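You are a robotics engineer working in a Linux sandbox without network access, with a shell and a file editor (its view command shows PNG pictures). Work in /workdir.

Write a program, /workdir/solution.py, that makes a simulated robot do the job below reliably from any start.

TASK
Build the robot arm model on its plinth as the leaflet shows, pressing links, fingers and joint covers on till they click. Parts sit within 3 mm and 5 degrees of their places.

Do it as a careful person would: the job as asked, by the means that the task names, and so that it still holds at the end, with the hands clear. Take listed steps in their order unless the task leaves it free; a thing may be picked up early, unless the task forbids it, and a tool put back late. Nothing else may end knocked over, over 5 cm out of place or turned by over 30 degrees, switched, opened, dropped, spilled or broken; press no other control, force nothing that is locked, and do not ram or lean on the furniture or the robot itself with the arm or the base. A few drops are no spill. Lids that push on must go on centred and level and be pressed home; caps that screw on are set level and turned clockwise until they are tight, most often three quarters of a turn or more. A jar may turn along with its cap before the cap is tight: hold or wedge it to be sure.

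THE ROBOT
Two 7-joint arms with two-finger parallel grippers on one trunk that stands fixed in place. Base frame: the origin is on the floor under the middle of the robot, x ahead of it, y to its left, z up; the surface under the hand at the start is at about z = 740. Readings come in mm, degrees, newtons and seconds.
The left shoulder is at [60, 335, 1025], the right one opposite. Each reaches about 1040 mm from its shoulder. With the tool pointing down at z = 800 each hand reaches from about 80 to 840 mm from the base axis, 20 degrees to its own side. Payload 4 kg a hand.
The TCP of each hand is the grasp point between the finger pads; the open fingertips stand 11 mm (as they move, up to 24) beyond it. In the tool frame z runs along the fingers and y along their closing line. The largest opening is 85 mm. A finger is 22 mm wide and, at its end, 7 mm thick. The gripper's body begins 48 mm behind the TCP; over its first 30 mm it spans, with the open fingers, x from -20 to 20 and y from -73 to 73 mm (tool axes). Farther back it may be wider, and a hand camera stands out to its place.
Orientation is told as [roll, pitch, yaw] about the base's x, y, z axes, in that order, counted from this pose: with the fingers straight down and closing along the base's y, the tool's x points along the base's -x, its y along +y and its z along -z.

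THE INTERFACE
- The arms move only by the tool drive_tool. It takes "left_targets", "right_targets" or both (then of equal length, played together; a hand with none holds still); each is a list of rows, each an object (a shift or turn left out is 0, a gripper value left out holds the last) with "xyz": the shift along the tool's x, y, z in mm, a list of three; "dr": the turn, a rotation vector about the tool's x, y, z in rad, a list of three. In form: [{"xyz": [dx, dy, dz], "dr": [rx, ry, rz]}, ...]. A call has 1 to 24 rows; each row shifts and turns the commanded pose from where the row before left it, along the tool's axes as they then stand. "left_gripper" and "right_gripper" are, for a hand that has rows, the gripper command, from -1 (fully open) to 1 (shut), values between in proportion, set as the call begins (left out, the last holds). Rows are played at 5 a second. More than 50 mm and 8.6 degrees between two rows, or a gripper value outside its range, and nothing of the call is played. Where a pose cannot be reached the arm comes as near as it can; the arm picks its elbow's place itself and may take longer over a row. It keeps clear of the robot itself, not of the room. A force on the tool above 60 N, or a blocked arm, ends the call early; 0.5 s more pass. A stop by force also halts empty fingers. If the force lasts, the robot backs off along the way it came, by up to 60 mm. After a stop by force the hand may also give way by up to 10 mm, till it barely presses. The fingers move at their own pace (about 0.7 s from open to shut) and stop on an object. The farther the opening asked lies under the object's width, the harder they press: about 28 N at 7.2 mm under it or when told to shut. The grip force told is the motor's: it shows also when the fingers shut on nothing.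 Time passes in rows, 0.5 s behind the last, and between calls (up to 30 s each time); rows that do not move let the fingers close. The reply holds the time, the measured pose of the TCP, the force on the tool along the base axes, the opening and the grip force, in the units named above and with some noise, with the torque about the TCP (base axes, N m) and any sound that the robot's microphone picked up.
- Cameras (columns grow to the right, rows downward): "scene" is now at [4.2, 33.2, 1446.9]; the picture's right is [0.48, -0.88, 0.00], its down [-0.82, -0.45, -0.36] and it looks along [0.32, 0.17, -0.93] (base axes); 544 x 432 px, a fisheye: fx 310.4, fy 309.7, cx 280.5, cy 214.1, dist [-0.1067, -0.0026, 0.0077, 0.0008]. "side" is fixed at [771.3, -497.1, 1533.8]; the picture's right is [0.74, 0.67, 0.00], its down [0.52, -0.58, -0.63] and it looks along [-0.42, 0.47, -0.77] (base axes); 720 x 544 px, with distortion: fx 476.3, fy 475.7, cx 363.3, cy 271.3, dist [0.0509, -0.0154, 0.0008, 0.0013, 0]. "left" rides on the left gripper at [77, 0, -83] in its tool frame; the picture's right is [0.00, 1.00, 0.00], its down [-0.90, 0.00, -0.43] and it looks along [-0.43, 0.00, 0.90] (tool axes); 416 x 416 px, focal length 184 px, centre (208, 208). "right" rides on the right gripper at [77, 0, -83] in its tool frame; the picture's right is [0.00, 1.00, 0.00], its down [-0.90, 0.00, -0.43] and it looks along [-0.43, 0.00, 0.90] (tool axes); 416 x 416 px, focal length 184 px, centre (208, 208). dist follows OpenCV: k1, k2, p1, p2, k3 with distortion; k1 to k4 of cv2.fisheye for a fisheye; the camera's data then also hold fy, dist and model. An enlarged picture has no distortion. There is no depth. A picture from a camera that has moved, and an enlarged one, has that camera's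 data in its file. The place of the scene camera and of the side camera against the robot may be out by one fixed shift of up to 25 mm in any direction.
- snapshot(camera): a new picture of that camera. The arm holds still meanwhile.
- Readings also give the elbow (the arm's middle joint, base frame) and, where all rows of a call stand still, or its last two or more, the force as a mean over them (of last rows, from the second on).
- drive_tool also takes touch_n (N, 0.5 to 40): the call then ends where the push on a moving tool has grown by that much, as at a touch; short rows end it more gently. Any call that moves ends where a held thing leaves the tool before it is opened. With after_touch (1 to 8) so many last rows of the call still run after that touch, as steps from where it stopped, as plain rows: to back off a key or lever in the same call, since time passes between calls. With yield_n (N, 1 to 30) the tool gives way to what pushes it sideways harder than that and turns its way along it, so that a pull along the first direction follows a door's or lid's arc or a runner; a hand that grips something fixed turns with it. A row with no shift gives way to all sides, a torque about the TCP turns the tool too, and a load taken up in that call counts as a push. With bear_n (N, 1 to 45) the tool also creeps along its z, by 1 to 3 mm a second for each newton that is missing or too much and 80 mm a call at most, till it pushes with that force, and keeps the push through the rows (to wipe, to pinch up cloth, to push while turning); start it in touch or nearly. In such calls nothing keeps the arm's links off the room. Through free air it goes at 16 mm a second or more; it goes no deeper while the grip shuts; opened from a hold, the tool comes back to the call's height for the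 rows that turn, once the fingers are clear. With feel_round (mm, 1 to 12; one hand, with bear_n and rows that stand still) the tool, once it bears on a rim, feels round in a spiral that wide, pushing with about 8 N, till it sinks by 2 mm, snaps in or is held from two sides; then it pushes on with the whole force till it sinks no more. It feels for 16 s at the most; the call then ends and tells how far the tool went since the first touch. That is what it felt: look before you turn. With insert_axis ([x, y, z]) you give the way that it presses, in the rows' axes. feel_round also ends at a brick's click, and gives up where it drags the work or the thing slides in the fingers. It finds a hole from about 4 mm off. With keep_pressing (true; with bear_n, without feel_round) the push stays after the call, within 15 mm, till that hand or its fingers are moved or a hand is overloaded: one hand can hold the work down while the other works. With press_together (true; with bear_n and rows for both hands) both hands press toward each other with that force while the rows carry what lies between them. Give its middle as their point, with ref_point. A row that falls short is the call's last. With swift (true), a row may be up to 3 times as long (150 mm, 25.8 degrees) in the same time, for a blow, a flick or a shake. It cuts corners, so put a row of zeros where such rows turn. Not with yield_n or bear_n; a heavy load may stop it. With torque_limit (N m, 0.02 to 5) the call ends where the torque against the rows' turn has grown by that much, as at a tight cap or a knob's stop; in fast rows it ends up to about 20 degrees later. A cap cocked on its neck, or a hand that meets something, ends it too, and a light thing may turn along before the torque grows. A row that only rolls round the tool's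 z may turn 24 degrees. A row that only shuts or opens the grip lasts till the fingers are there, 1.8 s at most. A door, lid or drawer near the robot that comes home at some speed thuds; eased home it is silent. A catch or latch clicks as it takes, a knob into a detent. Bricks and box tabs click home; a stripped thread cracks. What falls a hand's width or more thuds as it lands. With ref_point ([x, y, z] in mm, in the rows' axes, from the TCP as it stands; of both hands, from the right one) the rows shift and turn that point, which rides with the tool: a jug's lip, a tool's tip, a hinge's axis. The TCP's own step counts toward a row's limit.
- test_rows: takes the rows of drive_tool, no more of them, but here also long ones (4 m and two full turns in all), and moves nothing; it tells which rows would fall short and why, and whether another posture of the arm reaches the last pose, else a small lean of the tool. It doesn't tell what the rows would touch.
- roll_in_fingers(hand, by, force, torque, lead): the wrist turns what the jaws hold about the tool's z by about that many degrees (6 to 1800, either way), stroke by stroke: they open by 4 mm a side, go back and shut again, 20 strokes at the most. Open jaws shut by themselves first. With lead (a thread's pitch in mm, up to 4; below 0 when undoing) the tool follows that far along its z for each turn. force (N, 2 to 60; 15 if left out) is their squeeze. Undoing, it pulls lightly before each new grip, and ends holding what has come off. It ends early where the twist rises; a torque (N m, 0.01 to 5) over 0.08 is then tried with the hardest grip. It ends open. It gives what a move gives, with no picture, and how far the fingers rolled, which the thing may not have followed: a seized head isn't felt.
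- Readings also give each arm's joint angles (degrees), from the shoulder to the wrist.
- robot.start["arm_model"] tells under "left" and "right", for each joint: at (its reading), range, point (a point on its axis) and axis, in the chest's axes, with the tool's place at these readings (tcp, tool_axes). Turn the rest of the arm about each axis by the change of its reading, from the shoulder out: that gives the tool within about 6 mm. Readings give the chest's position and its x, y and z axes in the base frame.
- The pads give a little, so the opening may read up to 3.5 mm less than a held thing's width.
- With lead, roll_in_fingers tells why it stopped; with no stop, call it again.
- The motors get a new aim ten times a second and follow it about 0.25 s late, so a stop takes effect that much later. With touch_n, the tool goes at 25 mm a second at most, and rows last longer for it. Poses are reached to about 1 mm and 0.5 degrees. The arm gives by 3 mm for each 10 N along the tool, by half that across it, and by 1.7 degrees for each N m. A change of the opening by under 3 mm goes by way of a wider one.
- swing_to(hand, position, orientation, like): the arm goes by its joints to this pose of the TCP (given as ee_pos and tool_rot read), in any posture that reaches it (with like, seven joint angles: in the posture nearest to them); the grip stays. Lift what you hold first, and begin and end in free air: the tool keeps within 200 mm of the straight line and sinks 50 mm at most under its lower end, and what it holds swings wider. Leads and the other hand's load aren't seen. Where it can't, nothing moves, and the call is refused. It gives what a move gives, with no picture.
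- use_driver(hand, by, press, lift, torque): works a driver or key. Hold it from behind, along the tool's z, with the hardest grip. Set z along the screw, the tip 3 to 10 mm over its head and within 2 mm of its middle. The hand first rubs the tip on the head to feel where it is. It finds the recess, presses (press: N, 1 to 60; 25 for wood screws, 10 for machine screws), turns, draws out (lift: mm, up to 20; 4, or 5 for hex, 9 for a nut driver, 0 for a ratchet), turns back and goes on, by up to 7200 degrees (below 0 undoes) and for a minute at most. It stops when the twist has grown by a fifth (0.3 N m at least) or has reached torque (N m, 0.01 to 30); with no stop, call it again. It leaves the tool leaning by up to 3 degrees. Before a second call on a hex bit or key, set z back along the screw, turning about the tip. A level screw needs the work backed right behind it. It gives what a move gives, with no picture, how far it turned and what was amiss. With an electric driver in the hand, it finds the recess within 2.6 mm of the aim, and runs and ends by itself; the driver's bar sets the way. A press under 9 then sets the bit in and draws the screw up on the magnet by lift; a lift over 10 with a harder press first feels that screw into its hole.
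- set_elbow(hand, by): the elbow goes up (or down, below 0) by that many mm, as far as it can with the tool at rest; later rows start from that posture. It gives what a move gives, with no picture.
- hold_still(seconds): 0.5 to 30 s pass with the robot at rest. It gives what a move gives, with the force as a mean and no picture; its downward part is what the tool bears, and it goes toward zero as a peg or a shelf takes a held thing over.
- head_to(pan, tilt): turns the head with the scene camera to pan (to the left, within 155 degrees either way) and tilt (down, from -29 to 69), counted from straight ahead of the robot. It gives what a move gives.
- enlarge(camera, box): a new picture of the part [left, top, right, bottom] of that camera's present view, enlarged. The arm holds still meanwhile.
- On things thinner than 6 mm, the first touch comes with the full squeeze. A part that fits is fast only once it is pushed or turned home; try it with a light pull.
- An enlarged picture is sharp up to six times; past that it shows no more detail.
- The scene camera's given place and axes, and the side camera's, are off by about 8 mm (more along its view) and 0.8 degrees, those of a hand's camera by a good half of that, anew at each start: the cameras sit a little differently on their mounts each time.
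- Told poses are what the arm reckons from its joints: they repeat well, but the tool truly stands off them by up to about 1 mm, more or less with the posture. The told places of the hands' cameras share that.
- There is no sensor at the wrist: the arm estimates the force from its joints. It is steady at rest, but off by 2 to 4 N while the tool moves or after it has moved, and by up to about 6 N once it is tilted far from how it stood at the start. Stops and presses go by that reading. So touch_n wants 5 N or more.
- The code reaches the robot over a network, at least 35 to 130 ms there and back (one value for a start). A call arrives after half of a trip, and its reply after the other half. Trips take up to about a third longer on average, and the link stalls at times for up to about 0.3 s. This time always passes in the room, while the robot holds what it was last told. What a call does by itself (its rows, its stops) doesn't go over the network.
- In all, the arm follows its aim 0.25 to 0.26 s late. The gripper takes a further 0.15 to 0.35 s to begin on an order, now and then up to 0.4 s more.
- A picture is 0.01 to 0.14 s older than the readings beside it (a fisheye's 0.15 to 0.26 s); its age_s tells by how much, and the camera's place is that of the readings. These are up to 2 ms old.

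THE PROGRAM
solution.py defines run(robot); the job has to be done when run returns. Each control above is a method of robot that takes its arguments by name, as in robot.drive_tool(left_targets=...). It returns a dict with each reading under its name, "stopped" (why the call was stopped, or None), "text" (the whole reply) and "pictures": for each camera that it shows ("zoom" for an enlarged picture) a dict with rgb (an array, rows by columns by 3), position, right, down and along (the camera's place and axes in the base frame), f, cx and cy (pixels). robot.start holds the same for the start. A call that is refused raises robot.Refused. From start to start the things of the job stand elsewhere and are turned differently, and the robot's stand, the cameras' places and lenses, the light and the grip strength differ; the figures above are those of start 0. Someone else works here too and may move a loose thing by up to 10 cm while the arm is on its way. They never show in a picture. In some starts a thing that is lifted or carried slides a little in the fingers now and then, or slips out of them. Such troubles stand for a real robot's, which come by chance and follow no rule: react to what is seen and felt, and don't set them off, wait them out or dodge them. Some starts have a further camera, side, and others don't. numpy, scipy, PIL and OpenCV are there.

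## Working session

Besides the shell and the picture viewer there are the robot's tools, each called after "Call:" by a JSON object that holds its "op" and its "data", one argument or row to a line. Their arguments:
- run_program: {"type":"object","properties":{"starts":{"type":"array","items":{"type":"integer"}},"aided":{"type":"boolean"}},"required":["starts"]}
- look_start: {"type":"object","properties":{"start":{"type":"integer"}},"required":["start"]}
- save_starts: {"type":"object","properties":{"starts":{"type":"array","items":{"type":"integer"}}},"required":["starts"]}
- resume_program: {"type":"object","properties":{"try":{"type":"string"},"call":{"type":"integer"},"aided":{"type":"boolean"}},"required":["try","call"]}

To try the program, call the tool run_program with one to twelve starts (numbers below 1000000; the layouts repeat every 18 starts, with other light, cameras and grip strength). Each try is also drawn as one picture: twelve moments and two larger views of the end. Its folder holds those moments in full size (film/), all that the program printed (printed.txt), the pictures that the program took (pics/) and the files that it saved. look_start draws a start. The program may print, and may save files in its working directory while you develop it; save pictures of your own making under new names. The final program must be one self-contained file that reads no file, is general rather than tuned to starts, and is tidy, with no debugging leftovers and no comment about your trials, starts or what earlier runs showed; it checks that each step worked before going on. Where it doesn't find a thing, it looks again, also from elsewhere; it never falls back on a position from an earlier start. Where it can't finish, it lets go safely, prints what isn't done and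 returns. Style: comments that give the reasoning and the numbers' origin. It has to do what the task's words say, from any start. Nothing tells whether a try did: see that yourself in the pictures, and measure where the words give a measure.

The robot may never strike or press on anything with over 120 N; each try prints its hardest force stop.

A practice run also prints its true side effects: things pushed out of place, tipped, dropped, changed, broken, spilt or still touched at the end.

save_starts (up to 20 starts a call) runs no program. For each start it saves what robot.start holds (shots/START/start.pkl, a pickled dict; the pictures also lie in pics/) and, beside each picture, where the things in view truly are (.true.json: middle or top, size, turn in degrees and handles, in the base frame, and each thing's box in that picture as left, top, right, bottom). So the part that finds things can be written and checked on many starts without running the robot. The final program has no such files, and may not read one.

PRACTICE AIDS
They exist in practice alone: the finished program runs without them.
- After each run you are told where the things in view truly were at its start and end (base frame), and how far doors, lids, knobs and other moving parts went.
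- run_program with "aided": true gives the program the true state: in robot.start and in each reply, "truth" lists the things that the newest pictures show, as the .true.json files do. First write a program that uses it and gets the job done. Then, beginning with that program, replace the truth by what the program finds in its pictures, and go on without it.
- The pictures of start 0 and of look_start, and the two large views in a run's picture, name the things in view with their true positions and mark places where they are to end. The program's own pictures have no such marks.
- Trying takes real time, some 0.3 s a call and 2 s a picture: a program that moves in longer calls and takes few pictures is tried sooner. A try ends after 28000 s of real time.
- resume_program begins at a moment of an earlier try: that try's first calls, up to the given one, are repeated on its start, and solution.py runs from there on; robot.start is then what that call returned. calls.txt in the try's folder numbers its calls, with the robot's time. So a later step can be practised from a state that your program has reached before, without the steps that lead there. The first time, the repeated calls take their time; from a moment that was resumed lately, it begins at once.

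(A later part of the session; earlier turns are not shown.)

```bash
cd /workdir && cat src/f_room.py src/g_find.py
```

```text
# --------------------------------------------------------------------------------------
# The room: what is where, and ways for an arm that touch nothing
# --------------------------------------------------------------------------------------

class Room:
    def __init__(self):
        self.level = 740.0          # the table's height as the task gives it; measured later
        self.outline = None         # the table's top
        self.tall = []              # the corners of tall things that are no part of the kit
        self.low = []               # and of low ones
        self.loose = []             # the parts that lie about
        self.lost_at = np.zeros(3)  # where a part was last had or seen before it went missing
        self.plinth = None
        self.built = []             # the steps that are done
        self.reserved = []          # the things that will stand where the model is built

    def placed(self, step):
        return Thing(step.kind, self.plinth.T @ step.seat)

    def model(self):
        return [self.plinth, *map(self.placed, self.built)] if self.plinth else []

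    def things(self, but=()):
        return [thing for thing in self.loose + self.model() if thing not in but]

    def pieces(self, but=()):
        return [piece for thing in self.things(but) for piece in thing.pieces()]

    def points(self, but=()):
        return np.vstack([np.zeros((1, 3)), *(thing.points() for thing in self.things(but)),
                          *map(skin, self.tall + self.low)])

    def missing(self):
        """The kinds of the parts that are neither built in nor known to lie somewhere."""
        kinds = [step.kind for step in STEPS if step not in self.built]
        for thing in self.loose:
            kinds.remove(thing.kind)
        return kinds

    def add(self, thing):
        if thing.kind is PLINTH:
            self.plinth = thing
        else:
            self.loose.append(thing)

    def forget(self, thing):
        self.lost_at = thing.middle()
        if thing is self.plinth:
            self.plinth = None
        else:
            self.loose.remove(thing)

    def parking(self, arm):
        """High and to the side: out of the other arm's way and out of the head camera's view."""
        return tool_pose((410, 465 * arm.chain.side, self.level + 320), (0, 0, 90 * arm.chain.side))

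    def lies_flat(self, thing):
        return thing.tilt() < 5 and abs(thing.T[2, 3] - self.level) < 4

    def floor(self, points):
        """The height of the plinth's top or else the table's at these points."""
        if self.plinth is None:
            return self.level
        over = np.all(np.abs(apply(inv(self.plinth.T), points)[..., :2]) < (75, 56), axis=-1)
        return self.level + PLINTH.thick * over

    def inside(self, point):
        """How far a point is from the table's edge; below 0 it is off the table."""
        return cv2.pointPolygonTest(self.outline, (float(point[0]), float(point[1])), True)


def skin(corners, gap=14.0):
    """Points at most about gap mm apart over the convex hull of the corners."""
    points = []
    for a, b, c in corners[ConvexHull(corners).simplices]:
        n = int(np.linalg.norm([a - b, b - c, c - a], axis=1).max() / gap) + 1
        i, j = np.triu_indices(n + 1)
        points.append(a + np.outer(i, b - a) / n + np.outer(n - j, c - a) / n)
    points = np.vstack(points)
    return points[np.unique(np.round(points / (0.7 * gap)), axis=0, return_index=True)[1]]


def to_segment(points, a, b):
    along = np.clip((points - a) @ (b - a) / ((b - a) @ (b - a)), 0, 1)
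    return np.linalg.norm(points - a - along[:, None] * (b - a), axis=1)


def limbs(chain, q):
    """The tool's pose, and balls (x, y, z, radius) that together hold the arm behind the hand."""
    T, joints, _ = chain.forward(q)
    ends = np.array([apply(T, (0, 0, -185)), joints[5], joints[3], joints[1], joints[0]])
    centres = ends[:-1] + np.linspace(0, 1, 14)[:, None, None] * np.diff(ends, axis=0)
    return T, np.c_[centres.reshape(-1, 3), np.tile(LIMBS, 14)]


def hand_points(arm):
    """Points (tool frame) all through a hand and its load."""
    boxes = np.vstack([finger_boxes(arm.opening()), HAND])
    grids = [box(*(np.linspace(a, b, int((b - a) / 16) + 2) for a, b in ranges)) for ranges in boxes]
    return np.vstack(grids + ([arm.load.points()] if arm.load else []))


class Space:
    """The free space for one arm, as things stand now."""

    def __init__(self, room, arm, but=(), more=(), parked=False):
        """Leaves out the things in but and adds those in more; the other arm may be taken as parked."""
        self.room, self.arm, self.chain = room, arm, arm.chain
        points = np.vstack([room.points(but), *(thing.points() for thing in more)])
        other = arm.other()
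        T, self.others = limbs(other.chain, other.chain.solve(room.parking(other)) if parked else other.joints())
        self.points = np.vstack([points, apply(T, hand_points(other))])
        self.tree = cKDTree(self.points)

    def gap(self, q, opening, load=None, at_table=False):
        """The least distance (mm) from the arm to anything, up to 45; at_table, the table is no
        obstacle to the pads, nor to the rest of the hand while that stays 4 mm over it."""
        T, balls = limbs(self.chain, q)
        heights = undersides(T, opening) - self.room.level
        gaps = [45.0, *(heights[2:][heights[2:] < 4] - 4 if at_table else heights)]
        local = apply(inv(T), self.points)
        local = local[(np.abs(local[:, 0] - 15) < 123) & (np.abs(local[:, 1]) < 120) & (np.abs(local[:, 2] + 85) < 155)]
        gaps += [from_hand(local, opening).min(initial=45),
                 np.min(from_hand(apply(inv(T), self.others[:, :3]), opening) - self.others[:, 3])]
        if load:
            held = apply(T @ load.T, load.kind.points[::3])
            balls = np.vstack([balls, np.c_[held, np.zeros(len(held))]])
        nearest = np.min([self.tree.query(balls[:, :3], distance_upper_bound=110)[0], balls[:, 2] - self.room.level,
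                          np.min(cdist(balls[:, :3], self.others[:, :3]) - self.others[:, 3], 1)], 0)
        return min(*gaps, np.min(nearest - balls[:, 3]))

    def reach(self, goal, opening, least, **options):
        """Joint angles for the pose if the arm keeps that far from everything there, else None."""
        q = self.chain.solve(goal)
        return q if q is not None and self.gap(q, opening, **options) >= least else None

    def slack_rule(self, ends, least, scatter):
        """A function that tells for a posture how much gap is to spare; below 0 it is ruled out.

        The arm keeps least mm from everything. A load stays so far from the table's edge that it
        would not fall off, and farther when it is higher. Near the way's ends, less has to do.
        """
        arm, room = self.arm, self.room

        def spare(q):
            T, margin = self.chain.forward(q)[0], 0
            if arm.load:
                middle = apply(T, arm.load.middle())
                margin = room.inside(middle) - scatter * (110 + middle[2] - room.level)
            return T[:3, 3], np.array([self.gap(q, arm.opening(), arm.load) - least, margin])

        def slack(q):
            here, has = spare(q)
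            eased = [had - (3, 10) + np.linalg.norm(here - there) / 4 for there, had in at_ends]
            gap, margin = has - np.min([(0, 0), *eased], 0)
            return gap if margin >= 0 else -1

        at_ends = [spare(q) for q in ends]
        return slack

    def link(self, a, b, slack):
        """Postures that lead from a to b, by the joints' straight way or else the tool's; or None."""
        lever = np.array([950, 950, 650, 700, 400, 400, 150])       # mm from each axis, at most

        def free(a, b):
            length, done = np.abs(np.radians(b - a)) @ lever, 0.0
            while done < length:
                spare = slack(a + (b - a) * done / length)
                if spare < 0:
                    return False
                done += spare + 8
            return True

        between = {share: a + (b - a) * share for share in (0.5, 0.25, 0.75)}
        if all(slack(q) >= 0 for q in between.values()) and free(a, b):
            return [b]
        start, end = (self.chain.forward(q)[0][:3, 3] for q in (a, b))
        for share, q in between.items():
            q = self.chain.refine(pose(self.chain.forward(q)[0][:3, :3], start + (end - start) * share), q)
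            if q is None or not self.chain.within(q, 0.5) or slack(q) < 0:
                return None
            between[share] = q
        way = [between[share] for share in sorted(between)] + [b]
        return way if all(map(free, [a, *way], way)) else None

    def waypoints(self, start, end):
        """Postures to go by: up and back from either end, high over the table, low round the model."""
        chain, room = self.chain, self.room
        found = [chain.refine(shift(0, 0, up) @ chain.forward(q)[0] @ shift(0, 0, -back), q) for q in (start, end)
                 for up, back in ((50, 0), (50, 60), (130, 0), (130, 90), (230, 40))]
        vias = [chain.solve(tool_pose((x, y * chain.side, room.level + 320), (0, 0, 180)))
                for x, y in ((420, 150), (420, 300), (420, 0), (560, 200))]
        if self.arm.load and room.plinth:
            upright = min(start, end, key=lambda q: chain.forward(q)[0][2, 2])
            T = chain.forward(upright)[0]
            vias += [chain.refine(pose(T[:3, :3], (x, y, T[2, 3])), upright)
                     for radius in (165, 205) for x, y in circle(*room.plinth.T[:2, 3], radius, 12)]
        found += [np.r_[q[:6], spin] for q in vias if q is not None for spin in np.linspace(start[6], end[6], 3)]
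        return [q for q in found if q is not None and chain.within(q, 0.5)]

    def route(self, end, least, scatter):
        """Postures that lead to the end, or None. The cheapest chain of waypoints is checked, and a
        link that is blocked is struck out. Time costs the more, the higher a load could fall."""
        start, load = self.arm.joints(), self.arm.load
        slack = self.slack_rule((start, end), least, scatter)
        if not load and (way := self.link(start, end, slack)):
            return way
        nodes = np.array([start, end, *(q for q in self.waypoints(start, end) if slack(q) > 0)])
        heights = np.array([apply(self.chain.forward(q)[0], load.middle())[2] - self.room.level if load else 0
                            for q in nodes])
        risk = 1 + (heights / 100) ** 2
        price = (cdist(nodes, nodes, "chebyshev") + 15) * (risk[:, None] + risk)
        link = functools.cache(lambda i, j: self.link(nodes[i], nodes[j], slack))
        while (after := dijkstra(price.T, indices=1, return_predecessors=True)[1])[0] >= 0:
            way, k = [], 0
            while k != 1 and link(k, after[k]):
                way, k = way + link(k, after[k]), after[k]
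            if k == 1:
                return way
            price[k, after[k]] = np.inf
        return None

    def travel(self, goal, q=None):
        """Brings the tool to the goal through free air."""
        q = self.chain.solve(goal) if q is None else q
        if q is None:
            raise Trouble(f"a pose is out of the {self.arm.name} arm's reach")
        here, way = self.arm.joints(), self.route(q, 18, 0.4) or self.route(q, 10, 0.25) or self.route(q, 5, 0)
        if not way:
            raise Trouble(f"no free way for the {self.arm.name} arm")
        if self.arm.load: log('ROUTE', len(way), [(*apply(self.chain.forward(k)[0], self.arm.load.middle()).round().tolist(), round(self.room.inside(apply(self.chain.forward(k)[0], self.arm.load.middle())))) for k in (here, *way)])  #DEV
        for there in way:
            # In short swings the robot has no cause to leave the way that was checked.
            n = int(np.abs(there - here)[:6].max() / 50) + 1
            for k in np.linspace(here, there, n + 1)[1:]:
                self.arm.swing(k)
            here = there
        self.arm.aim = self.chain.forward(q)[0]


# --------------------------------------------------------------------------------------
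# Finding things in pictures
# --------------------------------------------------------------------------------------

def top_view(tiles, offset):
    """Joins pictures from one place into one that looks straight down, a pixel to about a mm."""
    eye = np.array(tiles[0]["position"])
    top = View({"rgb": np.zeros((950, 1250, 3)), "position": eye, "right": -Y, "down": -X,
                "along": -Z, "f": 720.0, "cx": 550.0, "cy": 1050.0})
    far = eye + 500 * top.rays(np.stack(np.meshgrid(*map(np.arange, top.size)), -1))
    best = np.zeros(top.rgb.shape[:2])
    for tile in map(View, tiles):
        pixels = tile.project(far)
        depth = np.minimum(pixels, tile.size - 1 - pixels).min(-1)      # from the tile's border
        top.rgb[depth > best] = sample(tile.rgb, pixels)[depth > best]
        best = np.maximum(best, depth)
    top.T = shift(offset) @ top.told
    return top


def blobs(mask, least):
    """The connected patches of a mask with at least so many pixels, as (column, row) lists."""
    n, labels, stats, _ = cv2.connectedComponentsWithStats(mask.astype(np.uint8))
    for k in np.flatnonzero(stats[1:, cv2.CC_STAT_AREA] >= least) + 1:
        x, y, w, h = stats[k, :4]
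        yield np.argwhere(labels[y:y + h, x:x + w] == k)[:, ::-1] + (x, y)


def disc(size):
    return cv2.getStructuringElement(cv2.MORPH_ELLIPSE, (int(size) | 1,) * 2)


def colour_mask(view, colour, scale):
    """The pixels of that colour; scale is pixels to a mm. Grey is what is greyer than its surround."""
    like = likeness(cv2.GaussianBlur(view.rgb, (0, 0), max(0.6, 0.4 * scale)), colour)
    if colour == "grey":
        mask = like > cv2.morphologyEx(like, cv2.MORPH_OPEN, np.ones((int(50 * scale) | 1,) * 2)) + 0.3
    else:
        mask = like > 0.5
    if colour == "yellow":      # closes the lettering
        mask = cv2.morphologyEx(mask.astype(np.uint8), cv2.MORPH_CLOSE, disc(5 * scale))
    return cv2.morphologyEx(mask.astype(np.uint8), cv2.MORPH_OPEN, disc(max(3, 2.5 * scale)))


def rim_votes(view, like, kind, R, centres):
    """For a cover turned by R at each centre: the share of its outline that is on a sharp edge in
    the picture like. A shadow may be as dark as a cover, but its edge is soft."""
    outward, axis = circle(0, 0, 1, 24) @ R[:, :2].T, R[:, 2]
    sight = centres - view.T[:3, 3]
    end = -np.sign((sight @ axis)[:, None] * (sight @ outward.T))[..., None] * axis      # face or back
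    rim = centres[:, None] + kind.radius * outward + 4.8 * end
    pixels = view.project(rim)
    mm = view.project(rim + outward + 0.6 * end) - pixels
    a, b, c, d = (sample(like, pixels + k * mm) for k in (-3.6, -1.2, 1.2, 3.6))
    return np.clip((np.maximum(b - c, 0.6 * (c - b)) - 0.5 * np.abs(a - b + c - d)) / 0.2, 0, 1).mean(1)


def cover_guesses(views, kinds, spots, turns, least, apart_mm):
    """The covers, turned in one of these ways over one of these spots, that most of a rim votes for."""
    if not len(spots) or not kinds:
        return
    likes = [likeness(cv2.GaussianBlur(view.rgb, (0, 0), max(0.6, 0.3 * view.scale(spots[0]))), "grey")
             for view in views]
    covers = [Thing(kind, shift(-apply(R, kind.middle) * (1, 1, 0) - apply(R, kind.corners)[:, 2].min() * Z) @ R)
              for kind in kinds for R in turns]
    votes = np.array([np.mean([rim_votes(view, like, cover.kind, cover.T[:3, :3], spots + cover.middle())
                               for view, like in zip(views, likes)], 0) for cover in covers])
    while votes.max() > least:
        which, k = np.unravel_index(np.argmax(votes), votes.shape)
        votes[:, np.linalg.norm(spots - spots[k], axis=1) < apart_mm] = 0
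        yield Thing(covers[which].kind, shift(spots[k]) @ covers[which].T)


def dark_spots(view, level, visible):
    """Points of the table, 1.3 mm apart, over which something dark is seen."""
    scale = view.f / abs(view.T[2, 3] - level)
    core = cv2.erode(colour_mask(view, "grey", scale) & visible, np.ones((int(7 * scale) | 1,) * 2))
    step = max(1, int(1.3 * scale))
    pixels = np.argwhere(core[::step, ::step])[:, ::-1] * step
    return view.on_level(pixels[view.rays(pixels)[:, 2] < -0.3], level + SMALL.middle[2]) - SMALL.middle


def overlap(view, blob, T, kind, visible):
    """Moves the pose level till the part's silhouette is centred on the blob; and how alike they are."""
    reach = int(2.5 * kind.radius * view.scale(apply(T, kind.middle)))
    (left, top), (right, bottom) = np.maximum(blob.min(0) - reach, 0), blob.max(0) + reach
    visible, height = visible[top:bottom, left:right], apply(T, kind.middle)[2]
    for _ in range(3):
        drawn = np.zeros_like(visible)
        for piece in kind.pieces:
            outline = np.round(view.project(apply(T, piece)) - (left, top)).astype(np.int32)
            cv2.fillConvexPoly(drawn, cv2.convexHull(outline), 1)
        moments = cv2.moments(drawn & visible)
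        if not moments["m00"]:
            return T, 0.0
        centre = np.array([moments["m10"], moments["m01"]]) / moments["m00"] + (left, top)
        T = shift(view.on_level(blob.mean(0), height) - view.on_level(centre, height)) @ T
    common = drawn[blob[:, 1] - top, blob[:, 0] - left].sum()
    return T, common / (len(blob) + moments["m00"] - common)


def sightings(view, kinds, level, around=()):
    """The parts of these kinds that lie at that level in the view, as (score, Thing), best first."""
    scale = view.f / abs(view.T[2, 3] - level)
    visible = 1 - view.mask([*view.hidden, *around], 1)
    spread, found = spread_of((5, 5, 0.5), (0.2, 0.2, 8)), []
    colours = {kind.colour for kind in kinds}
    if "grey" in colours:
        for cover in cover_guesses([view], COVERS, dark_spots(view, level, visible), [np.eye(4)], 0.55, 24):
            cover.T, score = fit([Thing(cover.kind)], cover.T, [view], spread, 2.0, around)
            found.append((score - 0.25, cover))
    for colour in colours - {"grey"}:
        for blob in blobs(colour_mask(view, colour, scale) & visible, 100 * scale ** 2):
            if view.rays(blob.mean(0))[2] > -0.3:       # too near the horizon to be on the table
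                continue
            rated = []
            for kind in (kind for kind in kinds if kind.colour == colour):
                spot = shift(view.on_level(blob.mean(0), level + kind.middle[2]))
                poses = [spot @ turn(Z, yaw) @ shift(-kind.middle) for yaw in range(0, 360, 10)]
                if not 0.55 < len(blob) / (view.mask(Thing(kind, poses[0]).pieces()).sum() + 1) < 1.7:
                    continue
                tried = sorted((overlap(view, blob, T, kind, visible) for T in poses), key=lambda t: -t[1])
                end_for_end = [t for t in tried if apart(t[0], tried[0][0])[1] > 50]
                for T, alike in tried[:1] + end_for_end[:1]:
                    if alike > 0.6:
                        T, score = fit([Thing(kind)], T, [view], spread, 4.0, around)
                        rated.append((score + overlap(view, blob, T, kind, visible)[1] - 1, Thing(kind, T)))
            found += sorted(rated, key=lambda pair: -pair[0])[:1]
    return sorted((pair for pair in found if pair[0] > 0.3), key=lambda pair: -pair[0])


def plinth_sightings(view, level, around=(), like=None):
    """The poses of the plinth that go with the labels in the view.

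    A label looks the same end for end. It is taken as turned like the given pose, or else so
    that the plinth's dark top lies behind it.
    """
    for _, label in sightings(view, [LABEL], level, around):
        both = [label.T, label.T @ shift(LABEL.middle) @ turn(Z, 180) @ shift(-LABEL.middle)]
        top = box((-65, -45, 45, 65), (-15, 10, 40), (PLINTH.thick,))
        values = [sample(view.rgb, view.project(apply(T, top))[None]).max(-1).mean() for T in both]
        if like is not None:
            yield min(both, key=lambda T: apart(T, like)[1])
        elif min(values) < 0.8 * max(values):
            yield both[np.argmin(values)]


def table_outline(view, level):
    """The hull of the big bright patch, which is the table."""
    value = cv2.GaussianBlur(view.rgb, (0, 0), 2).min(-1).astype(np.uint8)
    limit = cv2.threshold(value[value > 0], 0, 255, cv2.THRESH_OTSU)[0]
    bright = cv2.morphologyEx((value > limit).astype(np.uint8), cv2.MORPH_OPEN, disc(21))
    patch = hull(max(blobs(bright, 1), key=len))
    return hull(view.on_level(patch, level)[:, :2]).astype(np.float32)


def stereo_points(views):
    """Points in space, from corners that are followed through views a few cm apart."""
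    greys = [view.rgb.mean(-1).astype(np.uint8) for view in views]
    pixels = [cv2.goodFeaturesToTrack(greys[0], 900, 0.01, 3, mask=1 - views[0].mask(views[0].hidden, 6))]
    for a, b in zip(greys, greys[1:]):
        pixels.append(cv2.calcOpticalFlowPyrLK(a, b, pixels[-1], None, winSize=(11, 11), maxLevel=3)[0])
    pixels = [p[:, 0] for p in pixels]
    rays = [unit(view.rays(p)) for view, p in zip(views, pixels)]
    across = [np.eye(3) - r[:, :, None] * r[:, None] for r in rays]
    eyes = sum(A @ view.T[:3, 3] for A, view in zip(across, views))
    points = np.linalg.solve(sum(across) + 1e-9 * np.eye(3), eyes[..., None])[..., 0]
    miss = np.max([np.linalg.norm(view.project(points) - p, axis=1) for view, p in zip(views, pixels)], 0)
    return points[miss < 0.6]


def tall_things(points, level):
    """The corners of a leaning box, filled down to the table, round each tall cluster of points."""
    points = points[(points[:, 2] > level + 50) & (np.linalg.norm(points[:, :2], axis=1) < 1250)]
    if len(points) < 20:
        return []
    points = points[cKDTree(points).query(points, 4)[0][:, 3] < 35]      # stray matches stand alone
    groups = fcluster(linkage(points), 70, "distance") if len(points) > 1 else np.zeros(len(points))
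    found = []
    for cluster in (points[groups == k] for k in np.unique(groups)):
        if len(cluster) < 20 or np.percentile(cluster[:, 2], 90) < level + 100:
            continue
        normal = np.linalg.svd(cluster - cluster.mean(0), full_matrices=False)[2][2]
        along = unit(np.cross(Z, normal))
        up = np.cross(normal, along)
        axes = np.array([along, up * np.sign(up[2]), normal])
        local = cluster @ axes.T
        blank = 14          # the margin of a sheet shows no corners
        corners = box(np.percentile(local[:, 0], (1, 99)) + (-blank, blank),
                      [np.percentile(local[:, 1], 99.5) + 2 * blank],
                      np.percentile(local[:, 2], (15, 85))) @ axes
        foot = corners - np.outer(corners[:, 2] - level, axes[1] / max(axes[1, 2], 0.7))
        found.append(np.vstack([corners, foot, corners * (1, 1, 0) + level * Z]))
    return found


def low_things(view, level, around):
    """The corners of a prism round each coloured patch that is too big for a part, such as cloth."""
    rgb = cv2.GaussianBlur(view.rgb, (0, 0), 2)
    coloured = (np.ptp(rgb, axis=2) > 0.35 * rgb.max(-1) + 10) & (view.mask(around, 10) == 0)
    found = []
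    for blob in blobs(cv2.morphologyEx(coloured.astype(np.uint8), cv2.MORPH_OPEN, disc(7)), 9000):
        rim = view.on_level(hull(blob), level + 15)[:, :2]
        middle = rim.mean(0)
        # Heaped cloth: thin at its rim, and up to 6 cm high farther in.
        found.append(np.vstack([np.c_[middle + (rim - middle) * size, np.full(len(rim), level + height)]
                                for size, height in ((1, 0), (1, 25), (0.75, 60))]))
    return found
```

```bash
cd /workdir && cat src/g_gfallen.py src/h_look.py
```

```text
# --------------------------------------------------------------------------------------
# Finding a part that fell: it may lie, lean or stand in any way
# --------------------------------------------------------------------------------------

ORIENTATIONS = Rotation.random(6000, random_state=0).as_matrix()       # some 13 degrees apart


def tangent_planes(view, blob, hidden):
    """Planes (outward normal, offset) through the eye that touch the blob where nothing hides it."""
    outline, planes = hull(blob).astype(int), []
    for outward in circle(0, 0, 1, 20):
        x, y = outline[np.argmax(outline @ outward)]
        if not hidden[y, x]:
            a, b = view.rays((x, y) + 0.5 * outward + np.outer((0, 1), (-outward[1], outward[0])))
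            normal = unit(np.cross(b, a))
            planes.append(np.r_[normal, normal @ view.T[:3, 3]])
    return planes


def poses_between(kind, planes):
    """A few unlike poses in which the part touches all these planes, the best first.

    Once the part's turn is given, each plane sets one linear condition on its place.
    """
    normals, offsets = planes[:, :3], planes[:, 3]
    corners, solver = kind.corners[::3].T.astype(np.float32), np.linalg.pinv(normals)

    def placed(R):
        left = offsets - np.array([((n @ R).astype(np.float32) @ corners).max(-1) for n in normals]).T
        places = left @ solver.T
        return places, np.abs(left - places @ normals.T).mean(1)

    R = ORIENTATIONS[np.argsort(placed(ORIENTATIONS)[1])[:60]]
    nudges = np.vstack([np.zeros(3), np.eye(3), -np.eye(3), box(*[(-0.6, 0.6)] * 3)])
    for degrees in (8, 8, 4, 4, 2, 2, 1):
        tried = R[:, None] @ Rotation.from_rotvec(np.radians(degrees) * nudges).as_matrix()
        R = tried[np.arange(len(R)), placed(tried.reshape(-1, 3, 3))[1].reshape(len(R), -1).argmin(1)]
    places, misses = placed(R)
    poses = []
    for k in np.argsort(misses):
        T = pose(R[k], places[k])
        if misses[k] < min(misses.min() + 0.8, 4) and all(apart(T, other)[1] > 20 for other in poses):
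            poses.append(T)
    return poses[:6]


def stray_spots(view, colour, room):
    """Where the view shows a patch of that colour, of a part's size, that nothing known explains."""
    scale = view.f / abs(view.T[2, 3] - room.level)
    known = room.tall + room.pieces(but=[room.plinth])
    if colour == "grey":        # the plinth and the folds of a cloth are as dark as a cover
        known += room.low + room.pieces()
    visible = 1 - view.mask([*view.hidden, *known], int(8 * scale) + 1)
    mask = colour_mask(view, colour, scale) & visible
    if colour == "grey":        # of what is dark, only what has sharp edges
        like = likeness(view.rgb, colour)
        edges = np.abs(cv2.GaussianBlur(like, (0, 0), max(0.7, 0.4 * scale))
                       - cv2.GaussianBlur(like, (0, 0), max(2.1, 1.2 * scale))) > 0.1
        mask &= cv2.morphologyEx(edges.astype(np.uint8), cv2.MORPH_CLOSE, disc(22 * scale))
        mask = cv2.morphologyEx(mask, cv2.MORPH_OPEN, disc(6 * scale))
    for blob in blobs(mask, 50 * scale ** 2):
        if view.rays(blob.mean(0))[2] < -0.3:
            spot = view.on_level(blob.mean(0), room.level + 10)
            if len(blob) < 8500 * view.scale(spot) ** 2 and room.inside(spot) > 0 and spot[0] < 1050:
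                yield spot


def fallen_guesses(views, kinds, spot, room, around):
    """Rough poses for a part of one of these kinds, which are of one colour, near the spot."""
    if kinds[0] in COVERS:
        spots = spot + box(*[np.arange(-39, 40, 1.5)] * 2, (0,))
        spots[:, 2] = room.floor(spots)
        turns = [turn(Z, yaw) @ turn(X, tilt) for tilt, yaws in
                 ((0, [0]), (30, range(0, 360, 45)), (60, range(0, 360, 30)), (90, range(0, 180, 12)))
                 for yaw in yaws]
        return list(itertools.islice(cover_guesses(views, kinds, spots, turns, 0.25, 5), 8))
    planes = []
    for view in views:
        known = [*view.hidden, *around]
        mask = colour_mask(view, kinds[0].colour, view.scale(spot)) & (1 - view.mask(known, 3))
        hidden = view.mask(known, 6)
        hidden[:2], hidden[-2:], hidden[:, :2], hidden[:, -2:] = 1, 1, 1, 1
        found = list(blobs(mask, 30 * view.scale(spot) ** 2))
        if found:
            away = [np.linalg.norm(blob - view.project(spot), axis=1).min() for blob in found]
            planes += tangent_planes(view, found[np.argmin(away)], hidden)
    if len(planes) < 16:
        return []
    return [Thing(kind, T) for kind in kinds for T in poses_between(kind, np.array(planes))]


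def turned_over(thing):
    """The part with face and back changed over: every plate is its own mirror image."""
    kind = thing.kind
    axis = unit(kind.middle * (1, 1, 0)) if kind not in COVERS else X
    return Thing(kind, thing.T @ shift(0, 0, kind.thick) @ turn(axis, 180))


def right_way_round(view, thing):
    """From 1, if the view shows the pegs, or else the socket, on the side where they should be, to -1."""
    kind, pieces = thing.kind, thing.pieces()
    if kind.pegs:
        pegs = view.mask(pieces) > view.mask([*pieces[:len(kind.solid)], *view.hidden], 2)
        coloured = colour_mask(view, kind.colour, view.scale(thing.middle()))[pegs]
        return (2.0 * coloured.sum() - pegs.sum()) / max(pegs.sum(), 60)
    sight = unit(apply(inv(thing.T), view.T[:3, 3]))[2]
    radii = np.array([0.15, 0.25, 0.35, 0.45, 0.82]) * kind.corners[:, 0].max()
    rings = np.array([np.c_[circle(0, 0, radius, 24), np.full(24, kind.thick * (sight > 0))] for radius in radii])
    value = sample(cv2.GaussianBlur(view.rgb, (0, 0), 1), view.project(apply(thing.T, rings))).max(-1) + 8
    # A socket's wall is at most half as bright as the back round it.
    darker = np.log(np.median(value[-1]) / np.percentile(value[:-1], 15))
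    return np.clip(darker / 0.35 - 1, -1, 1) * -sight


def sunk_in(points, pieces):
    """Whether any of the points lies more than 2.5 mm deep in one of these convex pieces."""
    faces = (ConvexHull(piece).equations for piece in pieces)
    return any((points @ planes[:, :3].T + planes[:, 3]).max(1).min() < -2.5 for planes in faces)


def off_balance(thing, room):
    """How far the part's weight lies outside all that it rests or leans on."""
    points = np.vstack([thing.corners(), thing.points()])
    touching = (points[:, 2] < room.floor(points) + 2) | (cKDTree(room.points()).query(points)[0] < 5)
    if not touching.any():
        return np.inf
    weight = apply(thing.T, surface(thing.kind.solid[0]).mean(0))
    feet = cv2.convexHull(points[touching, :2].astype(np.float32))
    return max(-cv2.pointPolygonTest(feet, weight[:2].tolist(), True), 0)


def identify(views, kinds, spot, room):
    """The part that these views show near the spot, or None."""
    around = room.tall + room.pieces(but=[room.plinth])
    for view in views if room.plinth and room.floor(spot) == room.level else ():
        if (view.T[:2, 3] - spot[:2]) @ (room.plinth.T[:2, 3] - spot[:2]) > 0:      # it stands between
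            view.hidden += room.plinth.pieces()
    rated, grey = [], kinds[0] in COVERS        # dark edges and shadows may pass for a cover
    for guess in fallen_guesses(views, kinds, spot, room, around):
        guess.T, score = fit([Thing(guess.kind)], guess.T, views, spread_of(4, 6), 3.0, around)
        for thing in (guess, turned_over(guess)):
            if grey and sunk_in(thing.points(), room.pieces(but=[room.plinth])):
                continue
            # It rests on the table or on the plinth.
            low = thing.corners()[:, 2].min() - room.level
            afloat = min(low, low - PLINTH.thick, key=abs)
            if abs(afloat) < 3:
                thing = Thing(thing.kind, shift(0, 0, -afloat) @ thing.T)
            side = np.mean([right_way_round(view, thing) for view in views])
            doubt = min(abs(afloat), 6) / 40 + np.clip(off_balance(thing, room) - 4, 0, 10) / 50
            rated.append((score + 0.15 * side - doubt, thing))
    log('IDENT', [(round(float(s), 2), t.kind.name[:5], round(t.tilt())) for s, t in sorted(rated, key=lambda p: -p[0])[:5]])  #DEV
    score, thing = max(rated, key=lambda pair: pair[0], default=(0, None))
    return thing if score > (0.55 if grey else 0.4) else None


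# --------------------------------------------------------------------------------------
# Looking round
# --------------------------------------------------------------------------------------

class Surveyor:
    """Keeps the room's description true to what the cameras show."""

    def __init__(self, robot):
        self.rig, self.room = Rig(robot), Room()
        self.arms = (self.rig.left, self.rig.right)
        self.head_offset = np.zeros(3)      # from the head camera's told place to its real one

    def travel(self, arm, goal, q=None):
        Space(self.room, arm).travel(goal, q)

    def park(self, *arms):
        for arm in arms:
            if apart(arm.now(), self.room.parking(arm))[0] > 10:
                self.travel(arm, self.room.parking(arm))

    def overview(self):
        """The table from above, joined from six enlargements that overlap."""
        self.park(*self.arms)
        if np.abs(np.subtract(self.rig.reading["head pan, tilt"], (0, 60))).max() > 1:
            self.rig.call("head_to", pan=0, tilt=60)
            self.rig.call("hold_still", seconds=0.5)        # its pictures are up to 0.26 s old
        tiles = [self.rig.call("enlarge", camera="scene", box=[u, v, u + 160, v + 160])["pictures"]["zoom"]
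                 for v in (60, 195) for u in (60, 192, 324)]
        return top_view(tiles, self.head_offset)

    def map_tall_things(self):
        """Each hand looks ahead from where nothing can stand, from four places 3 cm apart."""
        points = []
        for arm in self.arms:
            side = arm.chain.side
            first = tool_pose((400, 130 * side, self.room.level + 310), (0, 50, 180))
            self.travel(arm, first)
            views = []
            for outward, up in ((0, 0), (30, 0), (60, 10), (60, 45)):
                arm.go(shift(0, outward * side, up) @ first, rest=2)
                views.append(arm.view())
            points.append(stereo_points(views))
            self.park(arm)
        self.room.tall = tall_things(np.vstack(points), self.room.level)

    def views_all_over(self):
        """The head's view of the table; then the hands' views of it, from the likeliest place on."""
        room = self.room
        yield self.overview()
        spots = box((300, 490, 680), (-380, -190, 0, 190, 380), (room.level,))
        for spot in sorted([room.lost_at, *spots], key=lambda spot: np.linalg.norm(spot - room.lost_at)):
            spot = np.r_[spot[:2], room.level]
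            for arm in self.arms[::1 if spot[1] > 0 else -1] if room.inside(spot) > 0 else ():
                space = Space(room, arm, parked=True)
                poses = (self.camera_pose(arm, spot, 380, yaw, lean) for lean in (8, 30) for yaw in range(0, 360, 45))
                T = next((T for T in poses if space.reach(T, 85, 35) is not None), None)
                if T is not None:
                    yield self.view_from(arm, T, spot, 170)
                    break

    def view_from(self, arm, T, spot, radius):
        self.park(arm.other())
        self.travel(arm, T)
        arm.go(arm.aim, opening=85)
        return arm.view(spot[None], radius)

    def find_plinth(self, views):
        """Finds the plinth by its label. A pose known from close by stands if the views agree with it."""
        room = self.room
        around = room.tall + [piece for thing in room.model()[1:] for piece in thing.pieces()]
        for view in views:
            for T in plinth_sightings(view, room.level, around, room.plinth.T if room.built else None):
                if not room.plinth or np.any(np.greater(apart(T, room.plinth.T), (5, 4))):
                    room.plinth = Thing(PLINTH, levelled(T, room.level))
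                return
        if not room.built:      # the model may hide its own label
            raise Lost("the plinth is not to be seen")

    def survey(self, top):
        """Finds the parts in the head's view, as they were laid out: flat and face up."""
        room = self.room
        room.loose = []
        for _, thing in sightings(top, KINDS, room.level, room.tall + room.pieces()):
            if thing.kind in room.missing() and room.inside(thing.middle()) > 0:
                room.loose.append(thing)
        room.low = low_things(top, room.level, room.tall + room.pieces())
        log('SURVEY', [(t.kind.name[:6], *t.middle()[:2].round().tolist()) for t in room.loose], 'MISSING', [k.name for k in room.missing()], len(room.tall), len(room.low))  #DEV

    def camera_pose(self, arm, target, distance, yaw, lean, aside=(0, 0, 0)):
        """The tool's pose for looking at the target; a lean of 25 degrees has the tool upright."""
        camera = (shift(target) @ turn(Z, yaw) @ turn(Y, -lean) @ pose(np.array([Y, X, -Z]).T)
                  @ shift(0, 0, -distance) @ shift(aside))
        return camera @ inv(arm.camera())

    def calibration_poses(self, arm, target):
        """Long shifts without a turn show how the camera is turned; turns show where it sits."""
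        space = Space(self.room, arm)

        def reached(yaw, lean, asides=((0, 0, 0),)):
            poses = [self.camera_pose(arm, target, 230, yaw, lean, aside) for aside in asides]
            return [(T, q) for T in poses if (q := space.reach(T, 85, 35)) is not None]

        yaws = range(0, 360, 30)
        cross = ((0, 0, 20), (-130, 30, 0), (0, 170, -100), (130, 30, 0))
        chosen = max((reached(yaw, lean, cross) for lean in (25, 0, 48) for yaw in yaws), key=len)
        turned = [pair for lean in (25, -8, 52) for yaw in yaws for pair in reached(yaw, lean)]
        if len(chosen) < 3 or len(turned) < 4:
            raise Trouble(f"the {arm.name} camera cannot look at the plinth")
        for _ in range(4):
            unlike = [min(apart(T, other)[1] + 150 * np.linalg.norm(T[:3, 2] - other[:3, 2])
                          for other, _ in chosen) for T, _ in turned]
            chosen.append(turned.pop(int(np.argmax(unlike))))
        return chosen[:-4] + sorted(chosen[-4:], key=lambda pair: abs(pair[1][6] - chosen[0][1][6]))

    def calibrate(self, arm):
        """Finds how the hand's camera really sits: the plinth's label has to come out at the same
        place from all sides. Returns the plinth's pose, which gives the table's height."""
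        room, label, found = self.room, Thing(LABEL, self.room.plinth.T), []
        for T, q in self.calibration_poses(arm, label.middle()):
            self.travel(arm, T, q)
            arm.go(arm.aim, rest=1)
            if not found:           # the head camera's word is good to some 4 cm only
                view = arm.view(label.corners(), 90)
                label.T = next(plinth_sightings(view, room.level, room.tall, label.T), label.T)
            view = arm.view(label.corners(), 20)
            T, score = fit([Thing(LABEL)], label.T, [view], spread_of(8, (1, 1, 2)), 14.0)
            if score > 0.6:
                found.append((view, *match(view, T, LABEL, 0.5)[:3]))
        if len(found) < 6:
            raise Trouble("the plinth's label is not where it was")
        prior = levelled(label.T, room.level)

        def misses(d):
            T, error, *arm_errors = map(from_six, d.reshape(-1, 6))
            return np.concatenate([
                np.sum((view.project(apply(prior @ T, points), view.told @ error @ own) - edges) * normals, 1)
                for own, (view, points, normals, edges) in zip(arm_errors, found)])

        # The plinth lies level; the mount is off by about 5 mm and 0.5 degrees, the arm by under 1 mm.
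        spread = np.r_[spread_of(20, (0.02, 0.02, 5)), spread_of(6, 0.6), np.tile(spread_of(0.4, 0.07), len(found))]
        d = np.zeros(len(spread))
        for cut in (200, 50, 12, 4):
            d = solve_robustly(misses, d, spread, cut)
        log('CAL', arm.name, len(found), d[6:9], np.degrees(d[9:12]), 'level', round(room.level + d[2], 2), 'miss', np.percentile(np.abs(misses(d)), (50, 90)), 'own', np.abs(d / spread)[12:].reshape(-1, 6).max(0), check(self, Thing(PLINTH, prior @ from_six(d[:6]))), round(heading(prior @ from_six(d[:6])), 1))  #DEV
        if np.percentile(np.abs(misses(d)), 90) > 3 or np.abs(d / spread).max() > 6:
            raise Trouble("the views of the plinth's label disagree")
        arm.mount_error = from_six(d[6:12])
        self.park(arm)
        return prior @ from_six(d[:6])

    def get_bearings(self):
        """Maps the room, and brings the three cameras to agree about the plinth."""
        room, top = self.room, self.overview()
        room.outline, room.plinth = table_outline(top, room.level), None
        self.map_tall_things()
        self.find_plinth(itertools.chain([top], self.views_all_over()))
        self.survey(top)
        room.plinth.T = levelled(self.calibrate(self.rig.right), room.level)
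        room.plinth.T = self.calibrate(self.rig.left)
        room.level = room.plinth.T[2, 3]
        top = self.overview()
        for T in plinth_sightings(top, room.level, room.tall, room.plinth.T):
            T, score = fit([Thing(LABEL)], T, [top], spread_of((5, 5, 30), (0.2, 0.2, 3)), 3.0)
            offset = self.head_offset + apply(room.plinth.T, LABEL.middle) - apply(T, LABEL.middle)
            if score > 0.6 and np.linalg.norm(offset) < 70:
                self.head_offset, top.T = offset, shift(offset) @ top.told
                break
        else:
            raise Trouble("the cameras disagree about the plinth")
        room.outline = table_outline(top, room.level)
        self.survey(top)
        log('BEARINGS', offset, room.level)  #DEV

    def look_at(self, arm, thing):
        """Sets a lying part's pose from the hand's camera; returns how far it was from the old one."""
        room, old = self.room, thing.T
        around = room.tall + [piece for other in room.model() if other is not thing for piece in other.pieces()]
        for margin in (22, 130):        # it may have been moved by up to 10 cm
            view = arm.view(thing.corners(), margin)
            if thing is room.plinth:
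                poses = list(plinth_sightings(view, room.level, room.tall, old))
            else:
                kinds = [kind for kind in KINDS if kind.colour == thing.kind.colour]
                twins = [other.middle() for other in room.loose if other.kind is thing.kind and other is not thing]
                poses = [seen.T for _, seen in sightings(view, kinds, room.level, around)
                         if seen.kind is thing.kind
                         and all(np.linalg.norm(seen.middle() - twin) > 15 for twin in twins)]
            if poses:
                thing.T = levelled(poses[0], room.level)
                if thing.kind in COVERS:
                    thing.T[:3, :3] = old[:3, :3]
                moved = np.linalg.norm(thing.corners() - apply(old, thing.kind.corners), axis=1).max()
                log('LOOK', thing.kind.name, margin, thing.middle(), round(heading(thing.T), 1), 'moved', round(moved, 1), check(self, thing))  #DEV
                return moved
        room.forget(thing)
        raise Trouble(f"the {thing.kind.name} is not where it was")

    def model_view(self, arm, points=None):
        """A picture of the model, or of these points of it; a held part hides some of it."""
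        if points is None:
            things = self.room.model()
            points = np.vstack([thing.corners() for thing in things[1:] or [Thing(LABEL, things[0].T)]])
        view = arm.view(points, 12)
        if arm.load:
            view.hidden += [apply(arm.now(), piece) for piece in arm.load.pieces()]
        return view

    def find_model(self, views):
        """Sets the model's pose from the edges of its coloured parts, or of the label before any.

        The post stands loose in its hole and leans by some 2 degrees under the parts' weight. The
        plinth's frame is taken to lean with it, so that the seats keep their places in that frame.
        """
        room, foot = self.room, shift(*HOLE, PLINTH.thick - 10)
        parts = [Thing(step.kind, inv(foot) @ step.seat) for step in room.built if step.kind not in COVERS]
        around = [piece for thing in room.loose + room.model() for piece in thing.pieces()
                  if thing in room.loose or thing.kind in COVERS]
        if parts:
            around.append(apply(room.plinth.T @ STEPS[0].seat, TENON))
        spread = spread_of((6, 6, 2), (1.5, 0.6, 2) if parts else (0.15, 0.15, 2))
        parts = parts or [Thing(LABEL, inv(foot))]
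        for reach in (6.0, 14.0):
            T, score = fit(parts, room.plinth.T @ foot, views, spread, reach, around,
                           levelled(room.plinth.T @ foot, room.level + foot[2, 3]))
            if score > 0.6:
                break
        log('MODEL', len(views), round(score, 2), (T @ inv(foot))[:3, 3], np.degrees(rotvec(inv(levelled(T, 0)) @ T))[:2], round(heading(T), 2), check(self, Thing(parts[-1].kind if room.built else PLINTH, T @ parts[-1].T)))  #DEV
        show('model', views, [Thing(p.kind, T @ p.T) for p in parts], around)  #DEV
        if score > 0.45:
            room.plinth.T = T @ inv(foot)
        return score > 0.45

    def find_load(self, arm):
        """Sets the held part's pose in the tool. It may slide and spin between the pads, no more."""
        load, tool = arm.load, arm.now()
        view = arm.view(apply(tool, load.corners()), 10)
        around = [piece for thing in self.room.things() for piece in thing.pieces()
                  if thing.kind.colour == load.kind.colour]
        T, score = fit([load], tool, [view], spread_of((2, 1, 2), (0.3, 2, 0.7)), 5.0, around)
        log('LOAD', load.kind.name, round(score, 2), (d := to_six(inv(tool) @ T))[:3], np.degrees(d[3:]), check(self, Thing(load.kind, T @ load.T)))  #DEV
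        show('load', [view], [Thing(load.kind, T @ load.T)], around)  #DEV
        if score > 0.5:
            load.T = inv(tool) @ T @ load.T
        return score > 0.5

    def views_of(self, spot, radius):
        """Pictures of a spot from four sides, taken from well over whatever may stand there."""
        room, choices = self.room, []
        points = room.points()
        points = points[(points[:, 2] > spot[2] + 12) & (np.linalg.norm(points - spot, axis=1) > 25)]
        for arm in self.arms:
            space, poses = Space(room, arm, parked=True), []
            for lean, yaw in itertools.product((35, 52, -20), range(0, 360, 30)):
                T = self.camera_pose(arm, spot, 290 if lean > 40 else 240, yaw, lean)
                eye = (T @ arm.camera())[:3, 3]
                if to_segment(points, spot, eye).min(initial=99) > 12 and (q := space.reach(T, 85, 25)) is not None:
                    poses.append((unit(eye - spot), T, q))
            chosen = poses[:1]
            while 0 < len(chosen) < min(4, len(poses)):
                chosen.append(min(poses, key=lambda new: max(new[0] @ old[0] for old in chosen)))
            if chosen:
                choices.append((np.var([way for way, _, _ in chosen], axis=0).sum(), arm, chosen))
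        _, arm, chosen = max(choices, key=lambda choice: choice[0], default=(0, None, []))
        return [self.view_from(arm, T, spot, radius) for _, T, _ in sorted(chosen, key=lambda pose: pose[2][6])]

    def examine(self, spot, colour):
        """Looks closely at a spot for a missing part of that colour, and notes how it lies."""
        room = self.room
        kinds = [kind for kind in KINDS if kind.colour == colour and kind in room.missing()]
        spot = np.r_[spot[:2], room.floor(spot) + 12]
        views = self.views_of(spot, max(kind.radius for kind in kinds) + 40)
        thing = identify(views, kinds, spot, room) if len(views) > 1 else None
        examined(self, views, kinds, spot, thing)  #DEV
        if thing:
            if room.lies_flat(thing):
                thing.T = levelled(thing.T, room.level)
            room.loose.append(thing)

    def suspect_spots(self, colour):
        """Where a missing part of that colour may be, the likeliest places first."""
        room, tried = self.room, []
        for n, view in enumerate(self.views_all_over()):
            spots = list(stray_spots(view, colour, room))
            if colour == "grey" and n == 1:     # no wide view shows a cover on the plinth, which is as dark
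                spots += list(apply(room.plinth.T, box((-38, 38), (-28, 28), (0,))))
            log('STRAYS', colour, n, [s[:2].round().tolist() for s in spots])  #DEV
            for spot in sorted(spots, key=lambda spot: np.linalg.norm(spot - room.lost_at))[:6]:
                if all(np.linalg.norm((spot - other)[:2]) > 15 for other in tried):
                    tried.append(spot)
                    yield spot

    def search(self):
        """Looks for the missing parts till they are found, or the whole table has been seen."""
        for colour in sorted({kind.colour for kind in self.room.missing()}):
            for spot in self.suspect_spots(colour):
                self.examine(spot, colour)
                if all(kind.colour != colour for kind in self.room.missing()):
                    break
```

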